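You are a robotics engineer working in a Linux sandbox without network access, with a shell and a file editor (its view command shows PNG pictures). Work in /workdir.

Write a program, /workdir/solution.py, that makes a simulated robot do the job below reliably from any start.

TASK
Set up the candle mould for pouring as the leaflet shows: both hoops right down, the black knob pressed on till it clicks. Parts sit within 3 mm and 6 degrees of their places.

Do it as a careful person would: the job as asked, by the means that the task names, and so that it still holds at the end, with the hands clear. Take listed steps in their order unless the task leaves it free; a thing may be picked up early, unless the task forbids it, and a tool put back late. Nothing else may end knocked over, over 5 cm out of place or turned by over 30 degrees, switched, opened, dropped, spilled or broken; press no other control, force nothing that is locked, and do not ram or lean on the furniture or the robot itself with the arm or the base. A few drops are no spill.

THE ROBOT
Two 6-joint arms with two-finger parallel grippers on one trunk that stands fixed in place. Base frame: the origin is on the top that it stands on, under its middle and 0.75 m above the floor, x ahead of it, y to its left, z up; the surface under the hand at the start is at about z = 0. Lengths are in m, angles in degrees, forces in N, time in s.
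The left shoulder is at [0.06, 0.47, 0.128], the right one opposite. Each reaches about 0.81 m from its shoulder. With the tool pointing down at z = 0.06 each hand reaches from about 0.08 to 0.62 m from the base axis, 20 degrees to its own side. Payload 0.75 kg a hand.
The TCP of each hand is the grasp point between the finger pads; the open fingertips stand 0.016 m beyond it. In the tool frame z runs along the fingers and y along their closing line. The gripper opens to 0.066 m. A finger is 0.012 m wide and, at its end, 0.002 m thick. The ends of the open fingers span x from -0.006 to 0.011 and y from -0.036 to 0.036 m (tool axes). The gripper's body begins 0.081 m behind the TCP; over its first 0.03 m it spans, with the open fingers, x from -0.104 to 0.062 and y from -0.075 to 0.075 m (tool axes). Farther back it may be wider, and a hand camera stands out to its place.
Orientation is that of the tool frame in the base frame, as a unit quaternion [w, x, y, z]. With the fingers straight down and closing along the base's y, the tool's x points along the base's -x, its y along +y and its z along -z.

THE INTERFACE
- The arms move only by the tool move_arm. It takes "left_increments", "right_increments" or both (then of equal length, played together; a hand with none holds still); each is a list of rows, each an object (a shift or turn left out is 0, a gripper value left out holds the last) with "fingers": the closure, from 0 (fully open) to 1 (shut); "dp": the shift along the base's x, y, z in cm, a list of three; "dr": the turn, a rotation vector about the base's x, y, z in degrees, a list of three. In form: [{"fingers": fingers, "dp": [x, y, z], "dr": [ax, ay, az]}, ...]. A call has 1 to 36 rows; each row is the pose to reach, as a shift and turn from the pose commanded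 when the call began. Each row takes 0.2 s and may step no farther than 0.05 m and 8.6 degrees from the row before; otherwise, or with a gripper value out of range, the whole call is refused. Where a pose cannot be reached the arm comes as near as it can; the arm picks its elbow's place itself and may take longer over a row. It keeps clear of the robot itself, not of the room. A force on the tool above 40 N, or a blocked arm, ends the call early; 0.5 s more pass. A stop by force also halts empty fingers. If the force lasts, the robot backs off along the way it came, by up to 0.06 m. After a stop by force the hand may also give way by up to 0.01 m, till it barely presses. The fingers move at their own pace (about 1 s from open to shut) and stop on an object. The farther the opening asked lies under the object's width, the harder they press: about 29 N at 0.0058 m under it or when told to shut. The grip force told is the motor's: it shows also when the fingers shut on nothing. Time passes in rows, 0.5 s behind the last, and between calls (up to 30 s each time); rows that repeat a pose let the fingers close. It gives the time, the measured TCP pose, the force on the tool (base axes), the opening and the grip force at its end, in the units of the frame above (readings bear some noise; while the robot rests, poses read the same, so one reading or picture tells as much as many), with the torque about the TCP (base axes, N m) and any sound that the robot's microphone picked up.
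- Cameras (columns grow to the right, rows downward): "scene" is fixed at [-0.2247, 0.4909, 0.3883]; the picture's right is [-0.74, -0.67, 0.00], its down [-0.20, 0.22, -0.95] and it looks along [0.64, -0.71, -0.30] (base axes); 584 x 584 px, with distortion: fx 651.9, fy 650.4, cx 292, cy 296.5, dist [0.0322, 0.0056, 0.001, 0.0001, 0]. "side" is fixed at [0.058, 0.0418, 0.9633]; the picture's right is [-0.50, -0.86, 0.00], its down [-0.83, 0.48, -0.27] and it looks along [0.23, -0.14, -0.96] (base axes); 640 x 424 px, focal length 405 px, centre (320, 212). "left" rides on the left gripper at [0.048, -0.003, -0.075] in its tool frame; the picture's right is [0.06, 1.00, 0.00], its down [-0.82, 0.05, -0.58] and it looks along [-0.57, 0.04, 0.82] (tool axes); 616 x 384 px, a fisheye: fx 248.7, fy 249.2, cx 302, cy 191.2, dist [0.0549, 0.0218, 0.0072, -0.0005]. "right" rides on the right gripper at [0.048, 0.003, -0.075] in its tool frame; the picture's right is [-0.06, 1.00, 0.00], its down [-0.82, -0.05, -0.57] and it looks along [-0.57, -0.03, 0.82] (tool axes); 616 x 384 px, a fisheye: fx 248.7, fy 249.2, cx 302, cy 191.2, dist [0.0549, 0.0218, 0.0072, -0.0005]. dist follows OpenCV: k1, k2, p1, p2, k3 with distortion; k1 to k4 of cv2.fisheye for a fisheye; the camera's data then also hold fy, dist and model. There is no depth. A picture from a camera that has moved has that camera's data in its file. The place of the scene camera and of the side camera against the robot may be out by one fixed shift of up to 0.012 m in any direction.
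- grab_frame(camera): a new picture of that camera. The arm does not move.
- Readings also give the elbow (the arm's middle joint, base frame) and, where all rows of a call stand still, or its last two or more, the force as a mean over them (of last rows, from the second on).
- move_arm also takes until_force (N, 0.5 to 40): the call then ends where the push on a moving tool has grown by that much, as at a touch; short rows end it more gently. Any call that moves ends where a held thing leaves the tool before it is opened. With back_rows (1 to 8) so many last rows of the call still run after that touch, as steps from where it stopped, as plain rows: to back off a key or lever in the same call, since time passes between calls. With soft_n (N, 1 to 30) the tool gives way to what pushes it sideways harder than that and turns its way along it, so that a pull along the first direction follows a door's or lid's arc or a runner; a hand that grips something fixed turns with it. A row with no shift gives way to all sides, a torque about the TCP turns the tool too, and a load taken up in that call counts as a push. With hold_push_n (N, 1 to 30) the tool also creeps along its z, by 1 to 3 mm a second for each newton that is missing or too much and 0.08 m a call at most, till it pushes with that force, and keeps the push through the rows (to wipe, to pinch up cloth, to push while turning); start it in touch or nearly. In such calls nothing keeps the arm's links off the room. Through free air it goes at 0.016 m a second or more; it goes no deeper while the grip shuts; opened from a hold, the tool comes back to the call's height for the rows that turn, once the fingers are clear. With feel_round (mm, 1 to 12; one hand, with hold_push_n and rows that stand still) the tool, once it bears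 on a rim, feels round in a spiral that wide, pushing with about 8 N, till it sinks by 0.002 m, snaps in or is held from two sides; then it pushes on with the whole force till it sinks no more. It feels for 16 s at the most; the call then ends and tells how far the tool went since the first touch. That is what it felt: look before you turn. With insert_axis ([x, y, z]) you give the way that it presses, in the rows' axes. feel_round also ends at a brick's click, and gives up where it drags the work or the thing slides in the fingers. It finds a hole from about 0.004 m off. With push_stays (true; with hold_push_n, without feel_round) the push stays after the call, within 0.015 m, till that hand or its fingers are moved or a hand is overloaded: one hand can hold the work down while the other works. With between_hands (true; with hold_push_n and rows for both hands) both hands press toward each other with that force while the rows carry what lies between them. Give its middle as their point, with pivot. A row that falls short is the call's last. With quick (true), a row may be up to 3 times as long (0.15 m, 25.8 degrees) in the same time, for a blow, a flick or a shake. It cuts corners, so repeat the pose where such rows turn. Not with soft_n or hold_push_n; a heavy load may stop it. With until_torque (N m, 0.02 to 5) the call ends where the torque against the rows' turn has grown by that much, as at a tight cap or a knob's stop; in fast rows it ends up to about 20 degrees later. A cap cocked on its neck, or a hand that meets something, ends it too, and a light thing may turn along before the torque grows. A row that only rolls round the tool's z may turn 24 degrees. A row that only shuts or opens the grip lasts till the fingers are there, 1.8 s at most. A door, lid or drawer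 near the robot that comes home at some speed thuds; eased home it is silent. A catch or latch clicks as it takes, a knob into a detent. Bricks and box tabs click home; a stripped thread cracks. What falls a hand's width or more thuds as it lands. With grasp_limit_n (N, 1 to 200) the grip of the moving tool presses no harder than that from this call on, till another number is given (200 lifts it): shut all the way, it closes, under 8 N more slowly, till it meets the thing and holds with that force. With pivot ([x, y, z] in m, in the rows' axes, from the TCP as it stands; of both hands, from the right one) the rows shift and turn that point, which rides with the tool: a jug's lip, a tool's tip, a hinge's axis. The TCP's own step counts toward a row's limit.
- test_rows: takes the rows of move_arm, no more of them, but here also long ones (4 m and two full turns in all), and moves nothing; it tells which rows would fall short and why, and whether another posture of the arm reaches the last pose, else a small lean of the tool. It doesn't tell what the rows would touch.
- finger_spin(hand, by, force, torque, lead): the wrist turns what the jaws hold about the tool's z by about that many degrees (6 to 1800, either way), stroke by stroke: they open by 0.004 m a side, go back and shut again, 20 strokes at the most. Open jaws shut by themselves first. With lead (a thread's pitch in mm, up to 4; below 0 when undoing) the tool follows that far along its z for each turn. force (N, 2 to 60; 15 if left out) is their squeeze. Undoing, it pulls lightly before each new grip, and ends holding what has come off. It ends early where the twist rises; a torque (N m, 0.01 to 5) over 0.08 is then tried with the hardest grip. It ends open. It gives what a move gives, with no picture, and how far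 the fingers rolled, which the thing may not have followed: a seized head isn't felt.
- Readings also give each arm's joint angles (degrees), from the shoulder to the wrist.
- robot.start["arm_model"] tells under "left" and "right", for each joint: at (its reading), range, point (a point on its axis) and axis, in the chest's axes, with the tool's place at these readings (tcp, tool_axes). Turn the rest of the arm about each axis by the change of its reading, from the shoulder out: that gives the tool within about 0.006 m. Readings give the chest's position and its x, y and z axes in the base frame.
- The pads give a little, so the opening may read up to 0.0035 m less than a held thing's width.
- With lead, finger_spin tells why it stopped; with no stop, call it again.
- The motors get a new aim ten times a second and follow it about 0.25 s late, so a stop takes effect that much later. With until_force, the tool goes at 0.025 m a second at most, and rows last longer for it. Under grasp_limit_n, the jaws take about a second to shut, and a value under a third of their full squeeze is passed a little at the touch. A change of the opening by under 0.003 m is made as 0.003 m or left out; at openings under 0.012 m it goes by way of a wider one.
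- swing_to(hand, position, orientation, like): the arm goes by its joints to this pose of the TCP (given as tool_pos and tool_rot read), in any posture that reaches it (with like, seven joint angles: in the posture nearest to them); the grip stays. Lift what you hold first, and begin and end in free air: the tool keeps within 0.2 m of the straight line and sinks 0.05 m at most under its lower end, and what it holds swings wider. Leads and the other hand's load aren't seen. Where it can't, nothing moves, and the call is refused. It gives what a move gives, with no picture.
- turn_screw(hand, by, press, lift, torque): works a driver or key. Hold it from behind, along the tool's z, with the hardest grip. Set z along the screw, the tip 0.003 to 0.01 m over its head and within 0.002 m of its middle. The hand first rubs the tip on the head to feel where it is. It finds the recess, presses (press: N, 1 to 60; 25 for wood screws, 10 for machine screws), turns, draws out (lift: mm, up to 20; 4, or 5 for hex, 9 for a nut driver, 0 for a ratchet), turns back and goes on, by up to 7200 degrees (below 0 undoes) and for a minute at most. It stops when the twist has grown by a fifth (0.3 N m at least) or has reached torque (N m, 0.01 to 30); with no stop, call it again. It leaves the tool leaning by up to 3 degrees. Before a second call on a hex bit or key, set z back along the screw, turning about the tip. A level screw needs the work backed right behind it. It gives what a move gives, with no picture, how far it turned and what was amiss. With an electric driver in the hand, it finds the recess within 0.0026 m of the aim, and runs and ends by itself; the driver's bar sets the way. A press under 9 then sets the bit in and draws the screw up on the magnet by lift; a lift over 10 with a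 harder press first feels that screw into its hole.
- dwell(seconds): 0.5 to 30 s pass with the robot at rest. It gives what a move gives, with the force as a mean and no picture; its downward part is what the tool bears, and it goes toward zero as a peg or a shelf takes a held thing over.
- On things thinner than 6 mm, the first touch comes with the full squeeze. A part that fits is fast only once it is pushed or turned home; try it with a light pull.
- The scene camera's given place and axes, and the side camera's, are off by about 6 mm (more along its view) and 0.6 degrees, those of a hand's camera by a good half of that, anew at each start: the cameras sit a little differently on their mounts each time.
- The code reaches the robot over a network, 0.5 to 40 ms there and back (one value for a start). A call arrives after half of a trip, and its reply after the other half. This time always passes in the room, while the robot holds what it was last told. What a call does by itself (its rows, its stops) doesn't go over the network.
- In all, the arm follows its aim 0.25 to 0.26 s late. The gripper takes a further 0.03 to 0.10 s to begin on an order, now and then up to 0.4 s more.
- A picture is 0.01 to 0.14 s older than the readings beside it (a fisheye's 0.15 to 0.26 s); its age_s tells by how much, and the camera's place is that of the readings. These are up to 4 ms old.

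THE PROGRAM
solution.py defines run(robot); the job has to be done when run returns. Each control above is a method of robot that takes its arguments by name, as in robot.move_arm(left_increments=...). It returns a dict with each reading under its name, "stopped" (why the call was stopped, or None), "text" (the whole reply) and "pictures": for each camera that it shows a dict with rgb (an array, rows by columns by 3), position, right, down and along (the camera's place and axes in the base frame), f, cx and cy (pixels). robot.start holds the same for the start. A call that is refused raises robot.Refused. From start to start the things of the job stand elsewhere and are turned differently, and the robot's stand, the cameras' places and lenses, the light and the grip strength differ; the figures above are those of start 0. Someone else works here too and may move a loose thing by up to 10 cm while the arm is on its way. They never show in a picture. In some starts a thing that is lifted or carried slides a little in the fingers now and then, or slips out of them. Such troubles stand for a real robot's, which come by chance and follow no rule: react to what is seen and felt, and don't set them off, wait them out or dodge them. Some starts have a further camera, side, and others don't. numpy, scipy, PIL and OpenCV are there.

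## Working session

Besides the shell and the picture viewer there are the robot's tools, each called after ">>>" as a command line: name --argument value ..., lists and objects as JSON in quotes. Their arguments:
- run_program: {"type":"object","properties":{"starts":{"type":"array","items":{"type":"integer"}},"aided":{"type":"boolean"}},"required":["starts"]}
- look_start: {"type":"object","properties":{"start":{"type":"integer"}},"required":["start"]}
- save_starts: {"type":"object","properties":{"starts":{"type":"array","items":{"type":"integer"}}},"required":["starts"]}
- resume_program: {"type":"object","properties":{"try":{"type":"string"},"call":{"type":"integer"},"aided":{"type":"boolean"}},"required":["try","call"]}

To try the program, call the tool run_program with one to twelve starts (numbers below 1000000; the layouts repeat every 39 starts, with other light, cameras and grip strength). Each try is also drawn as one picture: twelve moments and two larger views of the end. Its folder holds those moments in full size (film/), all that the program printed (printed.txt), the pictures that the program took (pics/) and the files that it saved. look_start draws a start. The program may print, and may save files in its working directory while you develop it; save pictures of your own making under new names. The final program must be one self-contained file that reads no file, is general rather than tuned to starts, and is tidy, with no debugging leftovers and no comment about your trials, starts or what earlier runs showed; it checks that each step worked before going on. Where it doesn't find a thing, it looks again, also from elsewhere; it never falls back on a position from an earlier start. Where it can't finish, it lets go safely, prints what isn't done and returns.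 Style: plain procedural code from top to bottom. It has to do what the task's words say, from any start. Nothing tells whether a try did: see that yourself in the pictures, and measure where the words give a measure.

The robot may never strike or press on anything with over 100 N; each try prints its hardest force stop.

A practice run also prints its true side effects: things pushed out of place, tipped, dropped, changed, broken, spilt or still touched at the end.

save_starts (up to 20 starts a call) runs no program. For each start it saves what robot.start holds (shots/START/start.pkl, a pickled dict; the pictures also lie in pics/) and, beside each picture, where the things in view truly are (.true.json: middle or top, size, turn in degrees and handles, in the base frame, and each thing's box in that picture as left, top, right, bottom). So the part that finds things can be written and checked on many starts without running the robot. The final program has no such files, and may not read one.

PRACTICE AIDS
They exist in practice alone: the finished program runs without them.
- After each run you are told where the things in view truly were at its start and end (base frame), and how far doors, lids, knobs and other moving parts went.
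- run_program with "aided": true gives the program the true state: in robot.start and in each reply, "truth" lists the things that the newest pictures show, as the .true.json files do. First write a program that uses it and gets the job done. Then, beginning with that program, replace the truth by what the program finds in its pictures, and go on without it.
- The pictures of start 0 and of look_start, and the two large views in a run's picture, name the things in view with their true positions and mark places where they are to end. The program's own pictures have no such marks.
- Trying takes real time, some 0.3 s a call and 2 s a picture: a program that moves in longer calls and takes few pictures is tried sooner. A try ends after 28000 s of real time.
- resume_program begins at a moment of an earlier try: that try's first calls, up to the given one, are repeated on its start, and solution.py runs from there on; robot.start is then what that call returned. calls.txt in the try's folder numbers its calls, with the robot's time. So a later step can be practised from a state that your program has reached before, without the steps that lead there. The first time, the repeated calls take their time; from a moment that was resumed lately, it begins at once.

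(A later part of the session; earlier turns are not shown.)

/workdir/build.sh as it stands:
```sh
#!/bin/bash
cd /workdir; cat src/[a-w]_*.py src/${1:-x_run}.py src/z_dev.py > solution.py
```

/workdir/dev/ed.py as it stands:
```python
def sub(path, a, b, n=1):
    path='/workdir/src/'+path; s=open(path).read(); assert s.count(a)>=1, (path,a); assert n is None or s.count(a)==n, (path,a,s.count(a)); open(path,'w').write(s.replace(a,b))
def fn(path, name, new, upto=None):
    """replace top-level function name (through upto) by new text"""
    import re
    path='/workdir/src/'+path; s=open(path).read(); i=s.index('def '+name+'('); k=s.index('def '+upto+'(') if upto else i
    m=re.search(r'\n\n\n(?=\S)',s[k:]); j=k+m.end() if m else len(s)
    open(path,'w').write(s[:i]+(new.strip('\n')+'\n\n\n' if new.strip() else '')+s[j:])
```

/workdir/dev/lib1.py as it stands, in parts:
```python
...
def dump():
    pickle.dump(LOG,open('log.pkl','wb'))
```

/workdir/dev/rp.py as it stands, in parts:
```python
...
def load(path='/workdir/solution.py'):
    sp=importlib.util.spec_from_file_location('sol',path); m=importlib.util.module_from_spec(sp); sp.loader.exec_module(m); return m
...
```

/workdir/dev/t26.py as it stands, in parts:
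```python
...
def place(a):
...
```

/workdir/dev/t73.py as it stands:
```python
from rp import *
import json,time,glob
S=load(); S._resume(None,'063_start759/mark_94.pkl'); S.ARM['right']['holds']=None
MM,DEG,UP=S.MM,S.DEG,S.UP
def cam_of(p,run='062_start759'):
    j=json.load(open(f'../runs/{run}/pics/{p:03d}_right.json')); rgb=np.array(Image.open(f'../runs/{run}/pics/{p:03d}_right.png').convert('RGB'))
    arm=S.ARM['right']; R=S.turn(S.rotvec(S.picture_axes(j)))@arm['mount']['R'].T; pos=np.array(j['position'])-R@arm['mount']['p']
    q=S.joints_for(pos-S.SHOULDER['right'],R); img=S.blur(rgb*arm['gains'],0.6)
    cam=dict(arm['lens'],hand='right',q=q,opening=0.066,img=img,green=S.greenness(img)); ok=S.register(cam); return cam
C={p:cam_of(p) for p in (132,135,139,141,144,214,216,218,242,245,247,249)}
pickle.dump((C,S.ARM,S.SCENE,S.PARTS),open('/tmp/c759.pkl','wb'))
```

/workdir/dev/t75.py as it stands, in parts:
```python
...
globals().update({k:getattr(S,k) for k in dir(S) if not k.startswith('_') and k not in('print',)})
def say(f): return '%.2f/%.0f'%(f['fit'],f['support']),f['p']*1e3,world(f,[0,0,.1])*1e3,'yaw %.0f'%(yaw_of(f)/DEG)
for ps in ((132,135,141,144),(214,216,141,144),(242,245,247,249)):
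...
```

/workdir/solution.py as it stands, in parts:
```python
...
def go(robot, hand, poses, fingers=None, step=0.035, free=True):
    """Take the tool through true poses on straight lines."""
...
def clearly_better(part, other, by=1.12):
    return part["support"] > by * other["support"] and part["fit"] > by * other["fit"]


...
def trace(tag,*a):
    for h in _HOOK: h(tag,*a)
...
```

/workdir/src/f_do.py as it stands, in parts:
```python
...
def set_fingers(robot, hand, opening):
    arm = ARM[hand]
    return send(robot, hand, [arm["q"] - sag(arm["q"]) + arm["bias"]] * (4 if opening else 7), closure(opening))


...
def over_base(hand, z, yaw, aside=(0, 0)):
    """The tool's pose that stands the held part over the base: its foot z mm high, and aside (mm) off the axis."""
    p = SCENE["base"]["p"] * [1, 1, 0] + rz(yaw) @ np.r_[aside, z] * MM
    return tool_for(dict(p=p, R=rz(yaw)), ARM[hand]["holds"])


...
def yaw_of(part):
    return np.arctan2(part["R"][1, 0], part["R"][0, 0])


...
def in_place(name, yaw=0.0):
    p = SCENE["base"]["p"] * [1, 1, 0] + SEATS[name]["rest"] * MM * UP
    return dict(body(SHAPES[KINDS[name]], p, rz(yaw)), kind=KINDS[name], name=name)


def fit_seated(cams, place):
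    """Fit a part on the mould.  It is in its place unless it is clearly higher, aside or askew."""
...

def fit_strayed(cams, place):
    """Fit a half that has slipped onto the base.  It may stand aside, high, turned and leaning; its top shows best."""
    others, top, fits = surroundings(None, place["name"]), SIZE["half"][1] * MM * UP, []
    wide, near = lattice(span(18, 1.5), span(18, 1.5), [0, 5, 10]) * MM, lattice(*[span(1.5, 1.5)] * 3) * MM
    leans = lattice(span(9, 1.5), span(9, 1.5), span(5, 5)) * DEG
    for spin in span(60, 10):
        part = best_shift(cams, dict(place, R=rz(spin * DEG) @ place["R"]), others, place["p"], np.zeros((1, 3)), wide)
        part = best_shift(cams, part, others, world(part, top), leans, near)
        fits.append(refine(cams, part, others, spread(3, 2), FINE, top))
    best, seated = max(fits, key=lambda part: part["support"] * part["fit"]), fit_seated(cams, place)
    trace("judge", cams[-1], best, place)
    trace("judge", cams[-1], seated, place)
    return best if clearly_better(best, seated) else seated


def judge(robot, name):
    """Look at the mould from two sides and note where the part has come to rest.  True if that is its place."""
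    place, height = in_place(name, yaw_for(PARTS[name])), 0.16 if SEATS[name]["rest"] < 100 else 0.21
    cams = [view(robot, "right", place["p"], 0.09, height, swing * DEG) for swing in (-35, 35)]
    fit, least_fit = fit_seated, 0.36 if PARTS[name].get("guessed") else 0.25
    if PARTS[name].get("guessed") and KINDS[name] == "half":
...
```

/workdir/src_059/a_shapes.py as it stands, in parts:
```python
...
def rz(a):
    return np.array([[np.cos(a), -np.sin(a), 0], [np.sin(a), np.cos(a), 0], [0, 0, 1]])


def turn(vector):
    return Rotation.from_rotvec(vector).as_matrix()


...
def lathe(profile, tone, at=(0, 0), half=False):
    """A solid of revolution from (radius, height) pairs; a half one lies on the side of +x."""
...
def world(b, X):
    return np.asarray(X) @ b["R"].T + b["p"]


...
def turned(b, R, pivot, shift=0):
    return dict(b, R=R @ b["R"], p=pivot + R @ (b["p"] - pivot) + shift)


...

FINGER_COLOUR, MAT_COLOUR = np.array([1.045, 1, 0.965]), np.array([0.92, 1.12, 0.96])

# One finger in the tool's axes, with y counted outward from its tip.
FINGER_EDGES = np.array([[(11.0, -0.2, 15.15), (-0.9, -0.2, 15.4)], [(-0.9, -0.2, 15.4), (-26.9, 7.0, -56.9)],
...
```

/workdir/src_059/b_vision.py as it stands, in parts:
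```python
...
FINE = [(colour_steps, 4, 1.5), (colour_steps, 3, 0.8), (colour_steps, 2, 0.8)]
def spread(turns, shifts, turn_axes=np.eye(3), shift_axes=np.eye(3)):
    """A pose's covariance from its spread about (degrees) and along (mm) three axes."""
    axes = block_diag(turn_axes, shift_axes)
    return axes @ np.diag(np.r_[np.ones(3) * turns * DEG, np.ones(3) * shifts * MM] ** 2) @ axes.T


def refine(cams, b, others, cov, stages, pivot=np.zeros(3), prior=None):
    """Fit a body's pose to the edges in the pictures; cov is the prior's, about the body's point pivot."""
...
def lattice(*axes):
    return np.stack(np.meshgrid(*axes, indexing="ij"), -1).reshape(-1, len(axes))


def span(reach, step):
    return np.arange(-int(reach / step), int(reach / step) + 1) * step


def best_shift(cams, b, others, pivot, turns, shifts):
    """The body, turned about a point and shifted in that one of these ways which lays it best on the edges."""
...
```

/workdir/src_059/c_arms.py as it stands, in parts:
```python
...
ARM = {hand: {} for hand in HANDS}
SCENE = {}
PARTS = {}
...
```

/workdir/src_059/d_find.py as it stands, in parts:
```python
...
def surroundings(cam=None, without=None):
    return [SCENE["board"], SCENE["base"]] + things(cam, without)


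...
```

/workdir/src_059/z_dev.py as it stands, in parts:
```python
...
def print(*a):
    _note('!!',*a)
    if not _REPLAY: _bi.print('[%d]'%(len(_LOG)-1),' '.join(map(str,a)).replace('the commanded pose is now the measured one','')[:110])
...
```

```bash
cd /workdir; cut -c1-160 runs/064_start759/notes.txt | head -80; ls runs/064_start759/pics | grep png | tr '\n' ' '
```

```text
== second half (call 3, pic 0)
  judge pic4 second half 0.44/251 (-3.6 4.8 33.0) moved (-3.6 4.7 8.0) (6.0 3.1 -11.1)
  judge pic4 second half 0.41/214 (0.4 0.1 33.1) moved (0.3 -0.0 8.1) (3.5 0.3 -6.2)
  judge pic4 second half 0.41/214 (0.4 0.1 33.1) moved (0.3 -0.0 8.1) (3.5 0.3 -6.2)
  take second half 1.87 right tilt 0 open 56 pinch (10.0 0.0 98.0) (0.4 0.1 33.1)
  fit pic5 second half 0.52/61 (0.5 -2.2 30.7) moved (0.1 -2.3 -2.5) (-2.2 0.1 1.7)
  fit pic6 second half 0.36/54 (0.3 -2.5 31.4) moved (-0.2 -0.3 0.8) (-0.2 0.1 -2.7)
  settle 0 (0.4 0.4 0.7)
  shut 37.4
== first half (call 17, pic 6)
  held pic7 second half 0.35/61 at (147.2 -276.3 19.7) change (-7.7 1.9 6.9) (-1.5 -2.3 12.6)
!! first half: it has swung in the fingers
== first half (call 19, pic 7)
  held pic8 second half 0.56/105 at (96.7 -161.7 36.8) change (3.4 0.8 -8.9) (-1.2 -1.5 8.8)
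!! first half: it has swung in the fingers
== first half (call 22, pic 8)
  held pic9 second half 0.59/113 at (140.3 -263.3 28.4) change (-0.0 -0.2 0.1) (0.1 0.0 -0.1)
  settle 1 (-1.0 0.2 0.6)
  foot put (141.8 -259.4 9.3) [-2.4, -0.1, 1.3]
== first half (call 29, pic 9)
  judge pic11 first half 0.61/225 (0.6 0.6 25.2) moved (0.5 0.5 0.2) (-0.4 0.2 -2.4)
== second half (call 33, pic 11)
  take second half 0.06 right tilt 0 open 56 pinch (8.0 0.0 90.0) (141.8 -259.4 9.0)
  fit pic12 second half 0.60/176 (141.8 -259.5 8.9) moved (-0.0 -0.1 -0.1) (0.1 -0.1 -0.6)
  fit pic13 second half 0.62/248 (142.2 -259.6 9.5) moved (0.4 -0.1 0.6) (-0.0 -0.2 0.2)
  settle 2 (-0.1 0.3 -0.8)
  shut 39.1
== second half (call 41, pic 13)
  held pic14 second half 0.74/152 at (-0.8 53.6 49.4) change (0.5 -0.5 -0.0) (0.3 0.1 -0.2)
  held pic15 second half 0.68/127 at (-0.2 7.4 43.1) change (0.2 0.0 0.2) (-0.0 0.1 -0.2)
  settle 1 (-0.4 0.3 1.1)
  foot 30 (1.2 0.1 30.6) [1.3, 1.9, -0.3]
  foot 22.5 (0.6 0.8 24.8) [-2.1, -2.0, -0.2]
== second half (call 51, pic 15)
  judge pic17 second half 0.66/128 (0.2 0.3 25.3) moved (-0.1 0.1 0.3) (-0.1 0.0 1.3)
== large hoop (call 55, pic 17)
  take large hoop 0.09 right tilt 0 open 66 pinch (0.0 0.0 14.0) (-49.6 -130.7 9.1)
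  fit pic18 large hoop 0.73/291 (-50.2 -130.2 9.9) moved (-0.6 0.5 0.8) (-0.0 0.0 -0.0)
  fit pic19 large hoop 0.79/435 (-50.2 -130.5 10.0) moved (0.0 -0.3 0.1) (-0.0 0.0 0.0)
  settle 0 (-0.4 -0.8 0.4)
  shut 55.9
== large hoop (call 61, pic 19)
  held pic20 large hoop 0.80/377 at (-0.2 -0.5 187.7) change (-0.5 0.0 -0.3) (0.2 0.0 0.0)
  held pic21 large hoop 0.80/372 at (-2.1 -1.2 134.1) change (0.0 -0.0 0.0) (0.0 -0.0 -0.0)
  settle 1 (0.1 0.4 -0.7)
  foot 119 (-0.1 1.2 119.7) [3.8, 5.9, 1.4]
  foot 105 (0.1 1.4 105.5) [3.7, 3.7, -0.5]
  foot 91 (-0.0 0.9 91.0) [0.9, 2.5, -0.8]
  foot 81 (0.4 1.7 81.4) [1.4, 0.8, -0.8]
  foot 70 (0.1 1.2 69.9) [1.5, 2.0, 0.4]
== large hoop (call 73, pic 21)
  judge pic23 large hoop 0.73/158 (0.4 1.0 34.9) moved (0.7 0.3 -0.1) (-0.0 -0.7 0.1)
!! Not done: small hoop, collar, bar, knob
cpu 36 s, calls 78, pictures 23
134_right.png 136_right.png 138_right.png 141_right.png 143_right.png 146_right.png 150_right.png 154_right.png 157_right.png 164_right.png 166_right.png 168_right.png 171_right.png 179_right.png 181_right.png 189_right.png 191_right.png 193_right.png 195_right.png 200_right.png 202_right.png 213_right.png 215_right.png 
```

```bash
cd /workdir/dev; cat > t76.py <<'E'
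exec(open('t73.py').read().split('C={')[0])
C,_,_,_=pickle.load(open('/tmp/c759.pkl','rb'))
for p in (134,136,138,141): C[1000+p]=cam_of(p,'064_start759')
# only the first half on the mould
for p in (164,166): C[1000+p]=cam_of(p,'064_start759')
pickle.dump((C,S.ARM,S.SCENE,S.PARTS),open('/tmp/c759b.pkl','wb'))
E
cd ..; ./build.sh; cd dev; python3 t76.py; cat > t77.py <<'E'
from rp import *
import time
S=load(); C,a,s,p=pickle.load(open('/tmp/c759b.pkl','rb')); S.ARM.update(a); S.SCENE.update(s); S.PARTS.update(p)
globals().update({k:getattr(S,k) for k in dir(S) if not k.startswith('_') and k not in('print',)})
def say(f): return '%.2f/%.0f'%(f['fit'],f['support']),f['p']*1e3,world(f,[0,0,.1])*1e3,'yaw %.0f'%(yaw_of(f)/DEG)
RIM=[lathe([(18, 99.9), (21, 99.9), (21, 100), (18, 100)], "steel", half=True)]
def fit2(cams, place):
    others, top, fits = surroundings(None, place["name"]), 100 * MM * UP, []
    shifts, leans = lattice(span(18, 1), span(18, 1), np.arange(0, 11, 2)) * MM, lattice(span(10, 1), span(10, 1), [0]) * DEG
    for spin in span(60, 6):
        rim = best_shift(cams, dict(place, solids=RIM, R=rz(spin * DEG) @ place["R"]), others, place["p"], np.zeros((1, 3)), shifts)
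        part = best_shift(cams, dict(rim, solids=place["solids"]), others, world(rim, top), leans, np.zeros((1, 3)))
        fits.append(refine(cams, part, others, spread(3, 2), FINE, top))
    for f in sorted(fits,key=lambda p:-p['support']*p['fit'])[:4]: print('    ',say(f))
for ps in ((1134,1136,1138,1141),(132,135,141,144),(214,216,141,144),(242,245,247,249),(1138,1141),(141,144),(1164,1166)):
    cams=[C[p] for p in ps]; place=in_place('second half',90*DEG); t=time.time()
    fit2(cams,place); print(ps,time.time()-t)
E
python3 t77.py
```

```text
     ('0.58/401', array([-4.18,  4.58, 33.62]), array([  1.16,  -5.79, 132.94]), 'yaw 63')
     ('0.46/276', array([-4.51,  4.55, 33.73]), array([  1.  ,  -5.92, 133.03]), 'yaw 75')
     ('0.40/282', array([ 4.1 ,  7.34, 32.93]), array([  0.86,  -5.66, 132.03]), 'yaw 63')
     ('0.40/227', array([-1.14,  5.8 , 33.44]), array([  0.97,  -5.96, 132.73]), 'yaw 89')
(1134, 1136, 1138, 1141) 6.542009592056274
     ('0.54/370', array([-4.03,  4.46, 33.59]), array([  1.08,  -5.73, 132.94]), 'yaw 63')
     ('0.42/306', array([ 5.84,  7.6 , 33.65]), array([  0.64,  -5.82, 132.61]), 'yaw 63')
     ('0.44/272', array([-4.74,  4.32, 33.91]), array([  0.96,  -5.9 , 133.22]), 'yaw 74')
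     ('0.38/275', array([ 7.72,  8.89, 32.96]), array([  0.78,  -5.71, 131.64]), 'yaw 30')
(132, 135, 141, 144) 6.6644580364227295
     ('0.54/369', array([-3.46,  4.57, 33.58]), array([  1.08,  -5.73, 132.95]), 'yaw 63')
     ('0.44/321', array([ 5.7 ,  7.26, 33.97]), array([  0.62,  -5.96, 132.97]), 'yaw 63')
     ('0.38/271', array([ 7.42,  8.54, 32.87]), array([  0.9 ,  -5.73, 131.63]), 'yaw 29')
     ('0.42/228', array([ 2.91, -1.34, 34.29]), array([  0.65,  -6.07, 134.15]), 'yaw 81')
(214, 216, 141, 144) 7.000171422958374
     ('0.39/273', array([-3.91, -1.96, 31.9 ]), array([  2.24,  -3.39, 131.7 ]), 'yaw 56')
     ('0.33/255', array([ 0.41, -7.54, 34.58]), array([  1.5 ,  -5.28, 134.55]), 'yaw 66')
     ('0.31/267', array([ 1.91, -7.05, 34.73]), array([  1.63,  -5.53, 134.72]), 'yaw 121')
     ('0.33/254', array([ 0.15, -7.62, 34.83]), array([  1.37,  -5.53, 134.8 ]), 'yaw 64')
(242, 245, 247, 249) 8.276911497116089
     ('0.60/222', array([-4.23,  4.76, 32.86]), array([  1.09,  -5.73, 132.16]), 'yaw 63')
     ('0.45/165', array([-4.2 ,  0.87, 33.45]), array([  1.15,  -6.04, 133.06]), 'yaw 59')
     ('0.47/148', array([ 1.38, -4.41, 33.86]), array([  0.81,  -5.89, 133.85]), 'yaw 75')
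     ('0.44/139', array([ 8.07,  3.53, 33.96]), array([  0.79,  -5.96, 133.24]), 'yaw 92')
(1138, 1141) 3.217069625854492
     ('0.56/201', array([-1.27,  4.21, 32.9 ]), array([  0.86,  -5.48, 132.41]), 'yaw 64')
     ('0.46/184', array([-1.84,  0.3 , 33.78]), array([  0.78,  -5.73, 133.56]), 'yaw 58')
     ('0.44/163', array([ 9.17,  4.41, 35.04]), array([  0.47,  -6.04, 134.11]), 'yaw 93')
     ('0.48/143', array([ 1.75, -2.51, 34.14]), array([  0.74,  -5.75, 134.08]), 'yaw 78')
(141, 144) 3.3036558628082275
     ('0.23/91', array([ 1.62, -1.68, 36.17]), array([ -1.67, -18.08, 134.77]), 'yaw 57')
     ('0.23/83', array([-0.63, -1.57, 34.98]), array([  0.9 , -17.89, 133.62]), 'yaw 70')
     ('0.20/75', array([-0.42, -8.06, 32.68]), array([ -0.01, -18.45, 132.14]), 'yaw 81')
     ('0.20/67', array([ 1.15,  2.84, 29.31]), array([  1.03,   0.48, 129.29]), 'yaw 68')
(1164, 1166) 3.4965596199035645
```

```bash
cd /workdir/dev; python3 - <<'E'
s=open('t77.py').read(); i=s.index('def fit2'); j=s.index('for ps in')
s=s[:i]+'''def fit2(cams, place):
    others, top, still = surroundings(None, place["name"]), 100 * MM * UP, np.zeros((1, 3))
    def best_fit(guesses):
        fits = sorted((refine(cams, part, others, spread(3, 2), FINE, top) for part in guesses),key=lambda p:-p['support']*p['fit'])
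        for f in fits[:2]: print('    ',say(f))
        return fits[0]
    shifts = lattice(span(18, 1), span(18, 1), np.arange(0, 11, 2)) * MM
    rims = [dict(place, solids=RIM, R=rz(spin * DEG) @ place["R"]) for spin in span(60, 10)]
    rim = best_fit(best_shift(cams, rim, others, rim["p"], still, shifts) for rim in rims)
    peak, nudges = world(rim, top), lattice(span(3, 1), span(3, 1), span(6, 2)) * DEG
    halves = [dict(place, p=peak - top, R=rz(yaw_of(rim) + spin * DEG)) for spin in span(12, 12)]
    best_fit(best_shift(cams, turned(half, R, peak), others, peak, nudges, still) for half in halves for R in turn(lattice(span(6, 6), span(6, 6), [0]) * DEG))
'''+s[j:]
open('t78.py','w').write(s)
E
python3 t78.py
```

```text
     ('0.62/279', array([-3.15,  3.87, 33.61]), array([  1.03,  -5.84, 133.05]), 'yaw 62')
     ('0.61/271', array([-1.4 ,  5.84, 33.43]), array([  0.87,  -5.83, 132.72]), 'yaw 66')
     ('0.58/402', array([-4.16,  4.6 , 33.61]), array([  1.17,  -5.79, 132.93]), 'yaw 63')
     ('0.58/402', array([-4.16,  4.59, 33.61]), array([  1.17,  -5.79, 132.92]), 'yaw 63')
(1134, 1136, 1138, 1141) 6.563695430755615
     ('0.62/277', array([-0.29,  6.42, 33.52]), array([  0.79,  -5.74, 132.77]), 'yaw 60')
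     ('0.62/277', array([-0.75,  7.06, 33.51]), array([  0.82,  -5.74, 132.67]), 'yaw 67')
     ('0.56/385', array([-4.37,  4.27, 33.67]), array([  1.08,  -5.8 , 133.01]), 'yaw 62')
     ('0.55/384', array([-4.37,  4.26, 33.68]), array([  1.09,  -5.83, 133.02]), 'yaw 62')
(132, 135, 141, 144) 6.627149343490601
     ('0.65/286', array([-0.77,  4.48, 33.58]), array([  0.79,  -5.76, 133.04]), 'yaw 61')
     ('0.61/273', array([-1.44,  1.41, 33.91]), array([  0.76,  -5.83, 133.62]), 'yaw 49')
     ('0.56/383', array([-4.26,  4.12, 33.74]), array([  1.12,  -5.86, 133.09]), 'yaw 62')
     ('0.55/381', array([-4.27,  4.02, 33.71]), array([  1.18,  -5.87, 133.07]), 'yaw 62')
(214, 216, 141, 144) 6.713160037994385
     ('0.52/317', array([-1.73,  0.51, 33.48]), array([  2.03,  -5.06, 133.25]), 'yaw 58')
     ('0.52/318', array([-0.69, -0.41, 33.63]), array([  1.91,  -5.21, 133.48]), 'yaw 53')
     ('0.57/410', array([-3.85,  3.09, 33.32]), array([  2.38,  -4.67, 132.82]), 'yaw 57')
     ('0.57/410', array([-3.87,  3.11, 33.32]), array([  2.39,  -4.67, 132.82]), 'yaw 57')
(242, 245, 247, 249) 7.909946441650391
     ('0.68/149', array([-5.13,  0.94, 33.05]), array([  1.13,  -5.7 , 132.64]), 'yaw 63')
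     ('0.65/143', array([-5.15, -0.89, 33.41]), array([  1.1 ,  -5.76, 133.1 ]), 'yaw 51')
     ('0.60/223', array([-4.3 ,  4.76, 32.92]), array([  1.09,  -5.77, 132.21]), 'yaw 63')
     ('0.61/222', array([-4.22,  4.77, 32.79]), array([  1.1 ,  -5.72, 132.09]), 'yaw 64')
(1138, 1141) 3.375246286392212
     ('0.70/154', array([-2.63,  1.2 , 33.76]), array([  0.78,  -5.7 , 133.46]), 'yaw 61')
     ('0.69/152', array([-3.61,  1.69, 34.02]), array([  0.81,  -5.79, 133.65]), 'yaw 67')
     ('0.56/212', array([-4.62,  4.37, 34.04]), array([  0.88,  -5.92, 133.36]), 'yaw 62')
     ('0.54/200', array([-3.65,  4.93, 33.29]), array([  0.99,  -5.66, 132.62]), 'yaw 64')
(141, 144) 3.4242606163024902
     ('0.24/57', array([  1.81, -21.88,  34.12]), array([  0.3 , -18.44, 134.05]), 'yaw 71')
     ('0.22/51', array([ -0.22, -13.99,  32.26]), array([  0.04, -17.89, 132.18]), 'yaw 79')
     ('0.24/91', array([-0.97, -2.78, 35.16]), array([  0.54, -17.74, 134.02]), 'yaw 65')
     ('0.23/93', array([ -1.14, -14.05,  32.88]), array([  0.38, -18.58, 132.77]), 'yaw 89')
(1164, 1166) 3.673682928085327
```

```bash
cd /workdir/dev; cat > /tmp/e3.py <<'E'
from ed import *
fn('f_do.py','fit_strayed','''def fit_strayed(cams, place):
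    """Fit a half that has slipped onto the base, where it may stand aside, high, turned and leaning: its top first."""
    others, top, still = surroundings(None, place["name"]), HALF_TOP[0]["mid"], np.zeros((1, 3))

    def best_fit(guesses):
        fits = [refine(cams, part, others, spread(3, 2), FINE, top) for part in guesses]
        return max(fits, key=lambda part: part["support"] * part["fit"])

    shifts = lattice(span(18, 1), span(18, 1), np.arange(0, 11, 2)) * MM
    rims = [dict(place, solids=HALF_TOP, R=rz(spin * DEG) @ place["R"]) for spin in span(60, 10)]
    rim = best_fit(best_shift(cams, rim, others, rim["p"], still, shifts) for rim in rims)
    peak, nudges = world(rim, top), lattice(span(3, 1), span(3, 1), span(6, 2)) * DEG
    plumb = dict(place, p=peak - top, R=rz(yaw_of(rim)))
    halves = [turned(plumb, R, peak) for R in turn(lattice(span(6, 6), span(6, 6), span(12, 12)) * DEG)]
    best = best_fit(best_shift(cams, half, others, peak, nudges, still) for half in halves)
    seated = fit_seated(cams, place)
    trace("judge", cams[-1], best, place)
    trace("judge", cams[-1], seated, place)
    return best if clearly_better(best, seated, 1.05) else seated
''')
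sub('a_shapes.py','''}

FINGER_COLOUR''','''}
HALF_TOP = [lathe([(18, 99.9), (21, 99.9), (21, 100), (18, 100)], "steel", half=True)]

FINGER_COLOUR''')
E
PYTHONPATH=. python3 /tmp/e3.py; cd ..; ./build.sh; cd dev; sed -e '/^def fit2/,/^for ps/{/^for ps/!d}' -e 's/fit2(cams,place); print(ps,/print(say(fit_strayed(cams,place)),ps,/' t78.py > t79.py; python3 t79.py | grep -v judge
cd ..; cat > /tmp/hook.py <<'E'

_rng=np.random.default_rng(int.from_bytes(_os.urandom(4),'little')); _victim=['second half' if _rng.random()<0.75 else 'first half']
_lower=lower
def lower(robot,hand,name,yaw,aside):
    if name in _victim:
        _victim.clear()
        z,d,a=_rng.uniform(37.5,42),_rng.uniform(8,24)*_rng.choice([-1,1]),(_rng.uniform(0,6),_rng.uniform(-3,3))
        go(robot,hand,[over_base(hand,z,yaw+d*DEG,(a[0]+3,a[1])),over_base(hand,z,yaw+d*DEG,a)],step=0.004,free=False)
        set_fingers(robot,hand,0.05)
        raise RuntimeError('TEST drop z %.0f yaw %.0f aside %.0f %.0f'%(z,d,*a))
    return _lower(robot,hand,name,yaw,aside)
_install=install
def install(robot,name):
    return name in ('pin','first half','second half') and _install(robot,name)
E
cat /tmp/hook.py >> solution.py
```

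```text
('0.58/401', array([-4.17,  4.6 , 33.61]), array([  1.18,  -5.79, 132.93]), 'yaw 63') (1134, 1136, 1138, 1141) 6.761256456375122
('0.56/384', array([-4.39,  4.26, 33.67]), array([  1.07,  -5.81, 133.01]), 'yaw 62') (132, 135, 141, 144) 6.621439456939697
('0.56/384', array([-4.3 ,  4.11, 33.75]), array([  1.11,  -5.86, 133.1 ]), 'yaw 62') (214, 216, 141, 144) 6.707957029342651
('0.57/413', array([-3.89,  3.07, 33.35]), array([  2.37,  -4.7 , 132.85]), 'yaw 56') (242, 245, 247, 249) 7.537355184555054
('0.60/223', array([-4.3 ,  4.75, 32.92]), array([  1.09,  -5.77, 132.22]), 'yaw 63') (1138, 1141) 3.1382713317871094
('0.56/211', array([-4.63,  4.36, 34.06]), array([  0.88,  -5.92, 133.38]), 'yaw 62') (141, 144) 3.0544564723968506
('0.24/91', array([-0.95, -2.7 , 35.22]), array([  0.59, -17.67, 134.08]), 'yaw 66') (1164, 1166) 3.273782730102539
```

>>> run_program --starts '[781,784,787,789,792,793,805,813]'

```text
start 781: the program ran to its end; ended at 406 s after 158 calls; force stops 0; side effects: none; picture: runs/065_start781/film.png
truly, at the start (base frame, m): wick pin middle [0.43, -0.009, 0.087], turned -45.0 degrees; mould half middle [0.286, 0.07, 0.059], turned -8.0 degrees; mould half middle [0.196, -0.203, 0.059], turned 141.0 degrees; large hoop middle [0.198, -0.299, 0.017], turned -140.0 degrees; small hoop middle [0.176, -0.39, 0.017], turned -95.0 degrees; pouring collar middle [0.436, -0.23, 0.023], turned -32.0 degrees; centring bar middle [0.436, -0.467, 0.016], turned -50.0 degrees; wick knob middle [0.407, 0.062, 0.02], turned -43.0 degrees; tea towel middle [0.372, 0.4, 0.003], its own corners [[0.486, 0.567, 0.001], [0.481, 0.565, 0.003], [0.482, 0.558, 0.004], [0.482, 0.554, 0.006]], 26% lying open; mould base middle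 [0.315, -0.215, 0.022], turned -90.0 degrees; mould kit board middle [0.335, -0.215, 0.011], turned -90.0 degrees; mould leaflet middle [0.62, -0.215, 0.133], turned -90.0 degrees; folded pink t-shirt middle [0.542, 0.545, 0.681], turned -89.0 degrees; ball finial middle [0.41, -0.26, 0.672], turned -90.0 degrees
truly, at the end (base frame, m): wick pin middle [0.315, -0.215, 0.093], turned -60.0 degrees; mould half middle [0.316, -0.204, 0.075], turned 90.0 degrees; mould half middle [0.315, -0.228, 0.075], turned -90.0 degrees; large hoop middle [0.198, -0.299, 0.017], turned -140.0 degrees; small hoop middle [0.176, -0.39, 0.017], turned -95.0 degrees; pouring collar middle [0.436, -0.23, 0.023], turned -32.0 degrees; centring bar middle [0.436, -0.467, 0.016], turned -50.0 degrees; wick knob middle [0.407, 0.062, 0.02], turned -43.0 degrees; tea towel middle [0.372, 0.4, 0.003], its own corners [[0.486, 0.567, 0.001], [0.481, 0.565, 0.003], [0.482, 0.558, 0.004], [0.482, 0.554, 0.006]], 26% lying open; mould base middle [0.315, -0.215, 0.022], turned -90.0 degrees; mould kit board middle [0.335, -0.215, 0.011], turned -90.0 degrees
[106] second half: TEST drop z 41 yaw -14 aside 5 -2
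[158] Not done: large hoop, small hoop, collar, bar, knob

start 784: the program ran to its end; ended at 404 s after 147 calls; force stops 0; side effects: none; picture: runs/065_start784/film.png
truly, at the start (base frame, m): wick pin middle [0.419, -0.256, 0.087], turned 161.0 degrees; mould half middle [0.246, 0.01, 0.059], turned 124.0 degrees; mould half middle [0.246, 0.159, 0.059], turned -64.0 degrees; large hoop middle [0.277, -0.217, 0.017], turned 93.0 degrees; small hoop middle [0.353, -0.376, 0.017], turned 144.0 degrees; pouring collar middle [0.503, -0.304, 0.023], turned 73.0 degrees; centring bar middle [0.459, -0.421, 0.016], turned -122.0 degrees; wick knob middle [0.396, 0.186, 0.02], turned 12.0 degrees; tea towel middle [0.422, 0.5, 0.003], its own corners [[0.536, 0.667, 0.001], [0.531, 0.665, 0.003], [0.532, 0.658, 0.004], [0.532, 0.654, 0.006]], 26% lying open; mould base middle [0.365, -0.115, 0.022], turned -90.0 degrees; mould kit board middle [0.385, -0.115, 0.011], turned -90.0 degrees
truly, at the end (base frame, m): wick pin middle [0.365, -0.115, 0.093], turned 176.0 degrees; mould half middle [0.365, -0.127, 0.075], turned -90.0 degrees; mould half middle [0.366, -0.103, 0.075], turned 90.0 degrees; large hoop middle [0.277, -0.217, 0.017], turned 94.0 degrees; small hoop middle [0.353, -0.376, 0.017], turned 144.0 degrees; pouring collar middle [0.503, -0.304, 0.023], turned 73.0 degrees; centring bar middle [0.459, -0.421, 0.016], turned -122.0 degrees; wick knob middle [0.396, 0.186, 0.02], turned 12.0 degrees; tea towel middle [0.422, 0.5, 0.003], its own corners [[0.536, 0.667, 0.001], [0.531, 0.665, 0.003], [0.532, 0.658, 0.004], [0.532, 0.654, 0.006]], 26% lying open
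[96] second half: TEST drop z 41 yaw 9 aside 3 -1
[147] Not done: large hoop, small hoop, collar, bar, knob

start 787: the program ran to its end; ended at 259 s after 94 calls; force stops 0; side effects: none; picture: runs/065_start787/film.png
truly, at the start (base frame, m): wick pin middle [0.487, 0.064, 0.087], turned 135.0 degrees; mould half middle [0.257, -0.131, 0.059], turned 175.0 degrees; mould half middle [0.224, 0.03, 0.059], turned 82.0 degrees; large hoop middle [0.303, -0.223, 0.017], turned 61.0 degrees; small hoop middle [0.243, -0.35, 0.017], turned -18.0 degrees; pouring collar middle [0.468, -0.222, 0.023], turned 100.0 degrees; centring bar middle [0.47, -0.398, 0.016], turned 124.0 degrees; wick knob middle [0.485, 0.149, 0.02], turned -12.0 degrees; tea towel middle [0.422, 0.5, 0.003], its own corners [[0.536, 0.667, 0.001], [0.531, 0.665, 0.003], [0.532, 0.658, 0.004], [0.532, 0.654, 0.006]], 26% lying open; mould base middle [0.365, -0.115, 0.022], turned -90.0 degrees; ball finial middle [0.46, -0.16, 0.672], turned -90.0 degrees; mould kit board middle [0.385, -0.115, 0.011], turned -90.0 degrees; pillar candle middle [0.46, -0.08, 0.695], turned -90.0 degrees
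truly, at the end (base frame, m): wick pin middle [0.365, -0.115, 0.093], turned 30.0 degrees; mould half middle [0.366, -0.127, 0.075], turned -87.0 degrees; mould half middle [0.365, -0.104, 0.075], turned 91.0 degrees; large hoop middle [0.303, -0.223, 0.017], turned 61.0 degrees; small hoop middle [0.243, -0.35, 0.017], turned -18.0 degrees; pouring collar middle [0.468, -0.222, 0.023], turned 100.0 degrees; centring bar middle [0.47, -0.398, 0.016], turned 124.0 degrees; wick knob middle [0.485, 0.149, 0.02], turned -12.0 degrees; tea towel middle [0.422, 0.5, 0.003], its own corners [[0.536, 0.667, 0.001], [0.531, 0.665, 0.003], [0.532, 0.658, 0.004], [0.532, 0.654, 0.006]], 26% lying open
[82] second half: TEST drop z 39 yaw 11 aside 3 1
[94] Not done: large hoop, small hoop, collar, bar, knob

start 789: the program ran to its end; ended at 337 s after 127 calls; force stops 0; side effects: none; picture: runs/065_start789/film.png
truly, at the start (base frame, m): wick pin middle [0.474, -0.029, 0.087], turned 27.0 degrees; mould half middle [0.17, -0.085, 0.059], turned -40.0 degrees; mould half middle [0.21, 0.151, 0.059], turned -57.0 degrees; large hoop middle [0.186, -0.308, 0.017], turned 107.0 degrees; small hoop middle [0.298, -0.421, 0.017], turned -40.0 degrees; pouring collar middle [0.442, -0.266, 0.023], turned -56.0 degrees; centring bar middle [0.365, -0.34, 0.023], turned -90.0 degrees; wick knob middle [0.357, 0.128, 0.02], turned 83.0 degrees; mould base middle [0.315, -0.115, 0.022], turned -90.0 degrees; mould kit board middle [0.335, -0.115, 0.011], turned -90.0 degrees; mould leaflet middle [0.62, -0.115, 0.133], turned -90.0 degrees
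truly, at the end (base frame, m): wick pin middle [0.315, -0.115, 0.093], turned 43.0 degrees; mould half middle [0.316, -0.127, 0.075], turned -89.0 degrees; mould half middle [0.315, -0.104, 0.075], turned 91.0 degrees; large hoop middle [0.186, -0.308, 0.017], turned 107.0 degrees; small hoop middle [0.298, -0.421, 0.017], turned -40.0 degrees; pouring collar middle [0.442, -0.266, 0.023], turned -56.0 degrees; centring bar middle [0.365, -0.34, 0.023], turned -90.0 degrees; wick knob middle [0.357, 0.128, 0.02], turned 83.0 degrees; tea towel middle [0.371, 0.5, 0.003], its own corners [[0.486, 0.667, 0.001], [0.481, 0.665, 0.003], [0.482, 0.659, 0.004], [0.482, 0.654, 0.006]], 26% lying open
[63] first half: TEST drop z 41 yaw 20 aside 0 1
[127] Not done: large hoop, small hoop, collar, bar, knob

start 792: the program ran to its end; ended at 301 s after 111 calls; force stops 0; side effects: none; picture: runs/065_start792/film.png
truly, at the start (base frame, m): wick pin middle [0.481, -0.08, 0.087], turned 82.0 degrees; mould half middle [0.289, 0.131, 0.059], turned -128.0 degrees; mould half middle [0.217, -0.01, 0.059], turned -24.0 degrees; large hoop middle [0.313, -0.272, 0.017], turned -170.0 degrees; small hoop middle [0.222, -0.31, 0.017], turned -156.0 degrees; pouring collar middle [0.448, -0.29, 0.023], turned -84.0 degrees; centring bar middle [0.459, -0.395, 0.016], turned -117.0 degrees; wick knob middle [0.468, 0.194, 0.02], turned 98.0 degrees; tea towel middle [0.421, 0.5, 0.003], its own corners [[0.536, 0.667, 0.001], [0.531, 0.665, 0.003], [0.532, 0.659, 0.004], [0.532, 0.654, 0.006]], 26% lying open
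truly, at the end (base frame, m): wick pin middle [0.365, -0.115, 0.093], turned 85.0 degrees; mould half middle [0.365, -0.103, 0.075], turned 89.0 degrees; mould half middle [0.366, -0.127, 0.075], turned -90.0 degrees; large hoop middle [0.313, -0.272, 0.017], turned -170.0 degrees; small hoop middle [0.222, -0.31, 0.017], turned -156.0 degrees; pouring collar middle [0.448, -0.29, 0.023], turned -84.0 degrees; centring bar middle [0.459, -0.395, 0.016], turned -117.0 degrees; wick knob middle [0.468, 0.194, 0.02], turned 98.0 degrees; tea towel middle [0.421, 0.5, 0.003], its own corners [[0.536, 0.667, 0.001], [0.531, 0.665, 0.003], [0.532, 0.659, 0.004], [0.532, 0.654, 0.006]], 26% lying open
[99] second half: TEST drop z 42 yaw -11 aside 2 2
[111] Not done: large hoop, small hoop, collar, bar, knob

start 793: the program ran to its end; ended at 424 s after 167 calls; force stops 0; side effects: none; picture: runs/065_start793/film.png
truly, at the start (base frame, m): wick pin middle [0.469, 0.062, 0.087], turned -19.0 degrees; mould half middle [0.233, -0.15, 0.059], turned 95.0 degrees; mould half middle [0.227, -0.083, 0.059], turned 172.0 degrees; large hoop middle [0.265, -0.219, 0.017], turned -70.0 degrees; small hoop middle [0.243, -0.337, 0.017], turned 145.0 degrees; pouring collar middle [0.477, -0.087, 0.023], turned 91.0 degrees; centring bar middle [0.416, -0.433, 0.016], turned 93.0 degrees; wick knob middle [0.371, 0.206, 0.02], turned 87.0 degrees; tea towel middle [0.421, 0.5, 0.003], its own corners [[0.536, 0.667, 0.001], [0.531, 0.665, 0.003], [0.532, 0.659, 0.004], [0.532, 0.654, 0.006]], 26% lying open; mould base middle [0.365, -0.115, 0.022], turned -90.0 degrees; mould kit board middle [0.385, -0.115, 0.011], turned -90.0 degrees
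truly, at the end (base frame, m): wick pin middle [0.365, -0.114, 0.093], turned -21.0 degrees; mould half middle [0.365, -0.103, 0.075], turned 90.0 degrees; mould half middle [0.365, -0.127, 0.075], turned -90.0 degrees; large hoop middle [0.265, -0.219, 0.017], turned -70.0 degrees; small hoop middle [0.243, -0.337, 0.017], turned 145.0 degrees; pouring collar middle [0.477, -0.087, 0.023], turned 91.0 degrees; centring bar middle [0.416, -0.433, 0.016], turned 93.0 degrees; wick knob middle [0.371, 0.206, 0.02], turned 87.0 degrees; tea towel middle [0.421, 0.5, 0.003], its own corners [[0.536, 0.667, 0.001], [0.531, 0.665, 0.003], [0.532, 0.659, 0.004], [0.532, 0.654, 0.006]], 26% lying open
[90] second half: TEST drop z 41 yaw 16 aside 5 -0
[139] second half: the right arm was stopped: stopped in row 5 (right hand): the held thing left the tool; 
[167] Not done: large hoop, small hoop, collar, bar, knob

start 805: the program ran to its end; ended at 318 s after 124 calls; force stops 0; side effects: none; picture: runs/065_start805/film.png
truly, at the start (base frame, m): wick pin middle [0.343, -0.005, 0.087], turned -47.0 degrees; mould half middle [0.201, -0.11, 0.059], turned 64.0 degrees; mould half middle [0.204, -0.019, 0.059], turned -133.0 degrees; large hoop middle [0.203, -0.233, 0.017], turned -98.0 degrees; small hoop middle [0.221, -0.333, 0.017], turned -164.0 degrees; pouring collar middle [0.446, -0.138, 0.023], turned -112.0 degrees; centring bar middle [0.328, -0.349, 0.02], turned -149.0 degrees; wick knob middle [0.351, 0.176, 0.02], turned 123.0 degrees; mould base middle [0.315, -0.115, 0.022], turned -90.0 degrees; mould kit board middle [0.335, -0.115, 0.011], turned -90.0 degrees; mould leaflet middle [0.62, -0.115, 0.133], turned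 -90.0 degrees
truly, at the end (base frame, m): wick pin middle [0.316, -0.115, 0.093], turned -46.0 degrees; mould half middle [0.316, -0.104, 0.075], turned 90.0 degrees; mould half middle [0.315, -0.127, 0.075], turned -90.0 degrees; large hoop middle [0.203, -0.233, 0.017], turned -99.0 degrees; small hoop middle [0.221, -0.333, 0.017], turned -164.0 degrees; pouring collar middle [0.446, -0.138, 0.023], turned -112.0 degrees; centring bar middle [0.328, -0.349, 0.02], turned -148.0 degrees; wick knob middle [0.351, 0.176, 0.02], turned 123.0 degrees; tea towel middle [0.372, 0.5, 0.003], its own corners [[0.486, 0.667, 0.001], [0.481, 0.665, 0.003], [0.482, 0.658, 0.004], [0.482, 0.654, 0.006]], 26% lying open
[59] first half: TEST drop z 39 yaw -22 aside 2 2
[92] second half: the right arm was stopped: stopped in row 5 (right hand): the held thing left the tool; 
[124] Not done: large hoop, small hoop, collar, bar, knob

start 813: the program ran to its end; ended at 307 s after 122 calls; force stops 0; side effects: none; picture: runs/065_start813/film.png
truly, at the start (base frame, m): wick pin middle [0.483, -0.155, 0.087], turned 139.0 degrees; mould half middle [0.232, 0.012, 0.059], turned -144.0 degrees; mould half middle [0.299, 0.028, 0.059], turned 18.0 degrees; large hoop middle [0.256, -0.248, 0.017], turned -160.0 degrees; small hoop middle [0.247, -0.396, 0.017], turned 160.0 degrees; pouring collar middle [0.514, -0.249, 0.023], turned -84.0 degrees; centring bar middle [0.374, -0.445, 0.016], turned -137.0 degrees; wick knob middle [0.468, 0.122, 0.02], turned -114.0 degrees; tea towel middle [0.422, 0.45, 0.003], its own corners [[0.536, 0.617, 0.001], [0.531, 0.615, 0.003], [0.532, 0.608, 0.004], [0.532, 0.604, 0.006]], 26% lying open;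 mould base middle [0.365, -0.165, 0.022], turned -90.0 degrees; mould kit board middle [0.385, -0.165, 0.011], turned -90.0 degrees
truly, at the end (base frame, m): wick pin middle [0.365, -0.165, 0.093], turned 141.0 degrees; mould half middle [0.365, -0.177, 0.075], turned -90.0 degrees; mould half middle [0.365, -0.153, 0.075], turned 90.0 degrees; large hoop middle [0.256, -0.248, 0.017], turned -160.0 degrees; small hoop middle [0.247, -0.396, 0.017], turned 161.0 degrees; pouring collar middle [0.514, -0.249, 0.023], turned -84.0 degrees; centring bar middle [0.374, -0.445, 0.016], turned -137.0 degrees; wick knob middle [0.468, 0.122, 0.02], turned -114.0 degrees; tea towel middle [0.422, 0.45, 0.003], its own corners [[0.536, 0.617, 0.001], [0.531, 0.615, 0.003], [0.532, 0.608, 0.004], [0.532, 0.604, 0.006]], 26% lying open; mould base middle [0.365, -0.165, 0.022], turned -90.0 degrees; mould kit board middle [0.385, -0.165, 0.011], turned -90.0 degrees
[66] first half: TEST drop z 38 yaw -8 aside 2 -3
[122] Not done: large hoop, small hoop, collar, bar, knob
```

```bash
cd /workdir; for s in 793 805; do echo "------ $s"; grep -B9 -A14 "!! second half: the right arm was stopped" runs/065_start$s/notes.txt | cut -c1-140; done; for s in 781 784 787 789 792 793 805 813; do echo "--- $s"; grep -A9 "TEST drop" runs/065_start$s/notes.txt | grep -E "judge|take|shut" | cut -c1-130; done
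```

```text
------ 793
== first half (call 129, pic 38)
  judge pic40 first half 0.54/193 (-0.3 0.4 25.4) moved (0.1 1.2 0.4) (-0.7 0.0 0.7)
== second half (call 133, pic 40)
  take second half 0.08 right tilt 0 open 56 pinch (8.0 0.0 90.0) (39.9 -139.9 9.0)
  fit pic41 second half 0.55/141 (40.4 -139.8 7.9) moved (0.5 0.1 -1.1) (-0.1 -0.1 0.5)
  fit pic42 second half 0.55/188 (40.0 -139.9 8.4) moved (-0.5 -0.1 0.5) (-0.1 0.0 -0.3)
  settle 0 (-0.4 -0.6 -0.0)
  shut 39.5
  call 139 ['stopped in row 5 (right hand): the held thing left the tool; the commanded pose is now the measured one']
!! second half: the right arm was stopped: stopped in row 5 (right hand): the held thing left the tool; the commanded pose is now the measur
== second half (call 139, pic 42)
== second half (call 146, pic 44)
  take second half 0.08 right tilt 0 open 56 pinch (8.0 0.0 90.0) (23.3 -149.3 8.9)
  fit pic45 second half 0.59/152 (21.5 -150.3 8.5) moved (-1.8 -1.0 -0.5) (-0.1 0.1 -0.2)
  fit pic46 second half 0.56/202 (21.9 -149.8 8.5) moved (0.4 0.5 0.1) (-0.1 -0.0 0.5)
  settle 1 (-0.0 0.2 0.9)
  shut 39.5
== second half (call 153, pic 46)
  held pic47 second half 0.73/148 at (-2.8 54.4 46.2) change (-0.1 0.1 -0.1) (-0.1 0.2 -0.5)
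  held pic48 second half 0.57/104 at (0.2 6.7 42.5) change (0.5 0.0 0.2) (0.0 0.4 -0.0)
  settle 1 (0.0 -0.1 1.1)
  foot 30 (0.2 -0.2 29.9) [1.1, 1.1, -1.1]
  foot 22.5 (0.2 0.8 24.8) [-0.2, -0.3, 0.6]
== second half (call 162, pic 48)
------ 805
== first half (call 80, pic 27)
  judge pic29 first half 0.51/186 (0.3 0.1 25.5) moved (0.2 0.3 0.5) (-0.2 -0.3 1.0)
== second half (call 84, pic 29)
  take second half 0.06 right tilt 0 open 56 pinch (8.0 0.0 90.0) (-119.4 -4.6 9.0)
  fit pic30 second half 0.66/170 (-118.9 -4.4 7.4) moved (0.5 0.2 -1.6) (0.1 -0.1 0.3)
  fit pic31 second half 0.66/261 (-119.1 -4.9 8.8) moved (-0.1 -0.6 1.5) (-0.2 0.1 0.1)
  settle 2 (0.3 -0.4 0.3)
  shut 39.5
  call 92 ['stopped in row 5 (right hand): the held thing left the tool; the commanded pose is now the measured one']
!! second half: the right arm was stopped: stopped in row 5 (right hand): the held thing left the tool; the commanded pose is now the measur
== second half (call 92, pic 31)
== second half (call 99, pic 33)
  take second half 0.06 right tilt 0 open 56 pinch (8.0 0.0 90.0) (-130.1 -27.4 8.9)
  fit pic34 second half 0.68/179 (-129.7 -27.3 7.5) moved (0.4 0.2 -1.4) (0.1 -0.2 0.7)
  fit pic35 second half 0.65/231 (-129.9 -27.3 8.5) moved (-0.1 0.0 1.0) (0.0 0.1 -0.4)
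  settle 1 (-0.4 -0.6 0.4)
  shut 39.3
== second half (call 106, pic 35)
  held pic36 second half 0.65/135 at (0.0 54.8 47.0) change (-0.2 0.3 -0.4) (-0.1 0.5 -0.1)
  held pic37 second half 0.50/99 at (0.9 9.0 42.2) change (-0.4 -0.2 0.2) (0.1 -0.2 0.0)
  settle 4 (-0.7 0.4 -0.4)
  foot 30 (0.3 -0.4 29.6) [-1.7, -1.2, -1.2]
  foot 22.5 (1.3 0.8 24.3) [-1.0, -1.0, -0.3]
== second half (call 119, pic 37)
--- 781
  judge pic34 second half 0.57/397 (3.0 6.1 35.0) moved (2.7 6.2 10.0) (0.4 -0.2 -14.6)
  judge pic34 second half 0.35/213 (-0.2 0.7 35.6) moved (-0.5 0.8 10.6) (-3.0 1.3 -14.5)
  judge pic34 second half 0.57/397 (3.0 6.1 35.0) moved (2.7 6.2 10.0) (0.4 -0.2 -14.6)
  take second half 1.02 right tilt 0 open 56 pinch (10.0 0.0 98.0) (3.0 6.1 35.0)
  shut 38.7
--- 784
  judge pic34 second half 0.48/304 (1.6 4.8 34.6) moved (1.4 4.8 9.6) (1.9 -0.8 5.8)
  judge pic34 second half 0.40/234 (0.1 1.2 34.9) moved (-0.1 1.3 9.9) (-0.1 0.2 5.1)
  judge pic34 second half 0.48/304 (1.6 4.8 34.6) moved (1.4 4.8 9.6) (1.9 -0.8 5.8)
  take second half 1.53 right tilt 0 open 56 pinch (10.0 0.0 98.0) (1.6 4.8 34.6)
  shut 38.9
--- 787
  judge pic31 second half 0.41/281 (0.2 -0.4 25.0) moved (0.4 -0.3 -0.0) (0.5 0.2 -33.5)
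  judge pic31 second half 0.59/215 (0.2 -0.8 25.0) moved (0.3 -0.8 -0.0) (0.3 0.1 0.3)
  judge pic31 second half 0.59/215 (0.2 -0.8 25.0) moved (0.3 -0.8 -0.0) (0.3 0.1 0.3)
--- 789
  judge pic25 first half 0.57/461 (0.7 0.5 25.2) moved (0.3 0.6 0.2) (-0.3 -0.1 23.1)
  judge pic25 first half 0.51/354 (0.7 0.8 25.2) moved (0.3 0.8 0.2) (-0.1 -0.1 1.1)
  judge pic25 first half 0.57/461 (0.7 0.5 25.2) moved (0.3 0.6 0.2) (-0.3 -0.1 23.1)
  take first half 0.15 right tilt 0 open 56 pinch (8.0 0.0 90.0) (0.7 0.5 25.2)
  shut 40.6
--- 792
  judge pic34 second half 0.64/269 (1.7 1.3 24.9) moved (1.6 1.4 -0.1) (0.7 -1.3 1.4)
  judge pic34 second half 0.62/259 (1.1 0.7 25.0) moved (1.0 0.8 -0.0) (0.4 -0.9 1.1)
  judge pic34 second half 0.62/259 (1.1 0.7 25.0) moved (1.0 0.8 -0.0) (0.4 -0.9 1.1)
--- 793
  judge pic31 second half 0.60/376 (-1.7 3.6 34.1) moved (-1.3 4.4 9.1) (3.5 1.1 11.9)
  judge pic31 second half 0.38/225 (0.1 0.5 33.7) moved (0.5 1.3 8.7) (0.9 0.1 5.5)
  judge pic31 second half 0.60/376 (-1.7 3.6 34.1) moved (-1.3 4.4 9.1) (3.5 1.1 11.9)
  take second half 1.38 right tilt 0 open 56 pinch (10.0 0.0 98.0) (-1.7 3.6 34.1)
  shut 38.8
--- 805
  judge pic25 first half 0.50/374 (0.6 0.3 25.2) moved (0.5 0.5 0.2) (-0.3 -0.5 -18.8)
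  judge pic25 first half 0.50/374 (0.4 0.2 25.2) moved (0.3 0.5 0.2) (-0.3 -0.4 -18.7)
  judge pic25 first half 0.50/374 (0.4 0.2 25.2) moved (0.3 0.5 0.2) (-0.3 -0.4 -18.7)
  take first half 0.08 right tilt 0 open 56 pinch (8.0 0.0 90.0) (0.4 0.2 25.2)
  shut 40.6
--- 813
  judge pic25 first half 0.54/392 (-4.7 -2.0 32.8) moved (-4.8 -1.9 7.8) (-5.3 6.0 -3.2)
  judge pic25 first half 0.42/304 (-1.4 -1.4 32.9) moved (-1.5 -1.3 7.9) (-4.5 3.5 -4.4)
  judge pic25 first half 0.54/392 (-4.7 -2.0 32.8) moved (-4.8 -1.9 7.8) (-5.3 6.0 -3.2)
  take first half 0.21 right tilt 0 open 56 pinch (10.0 0.0 98.0) (-4.7 -2.0 32.8)
  shut 39.8
```

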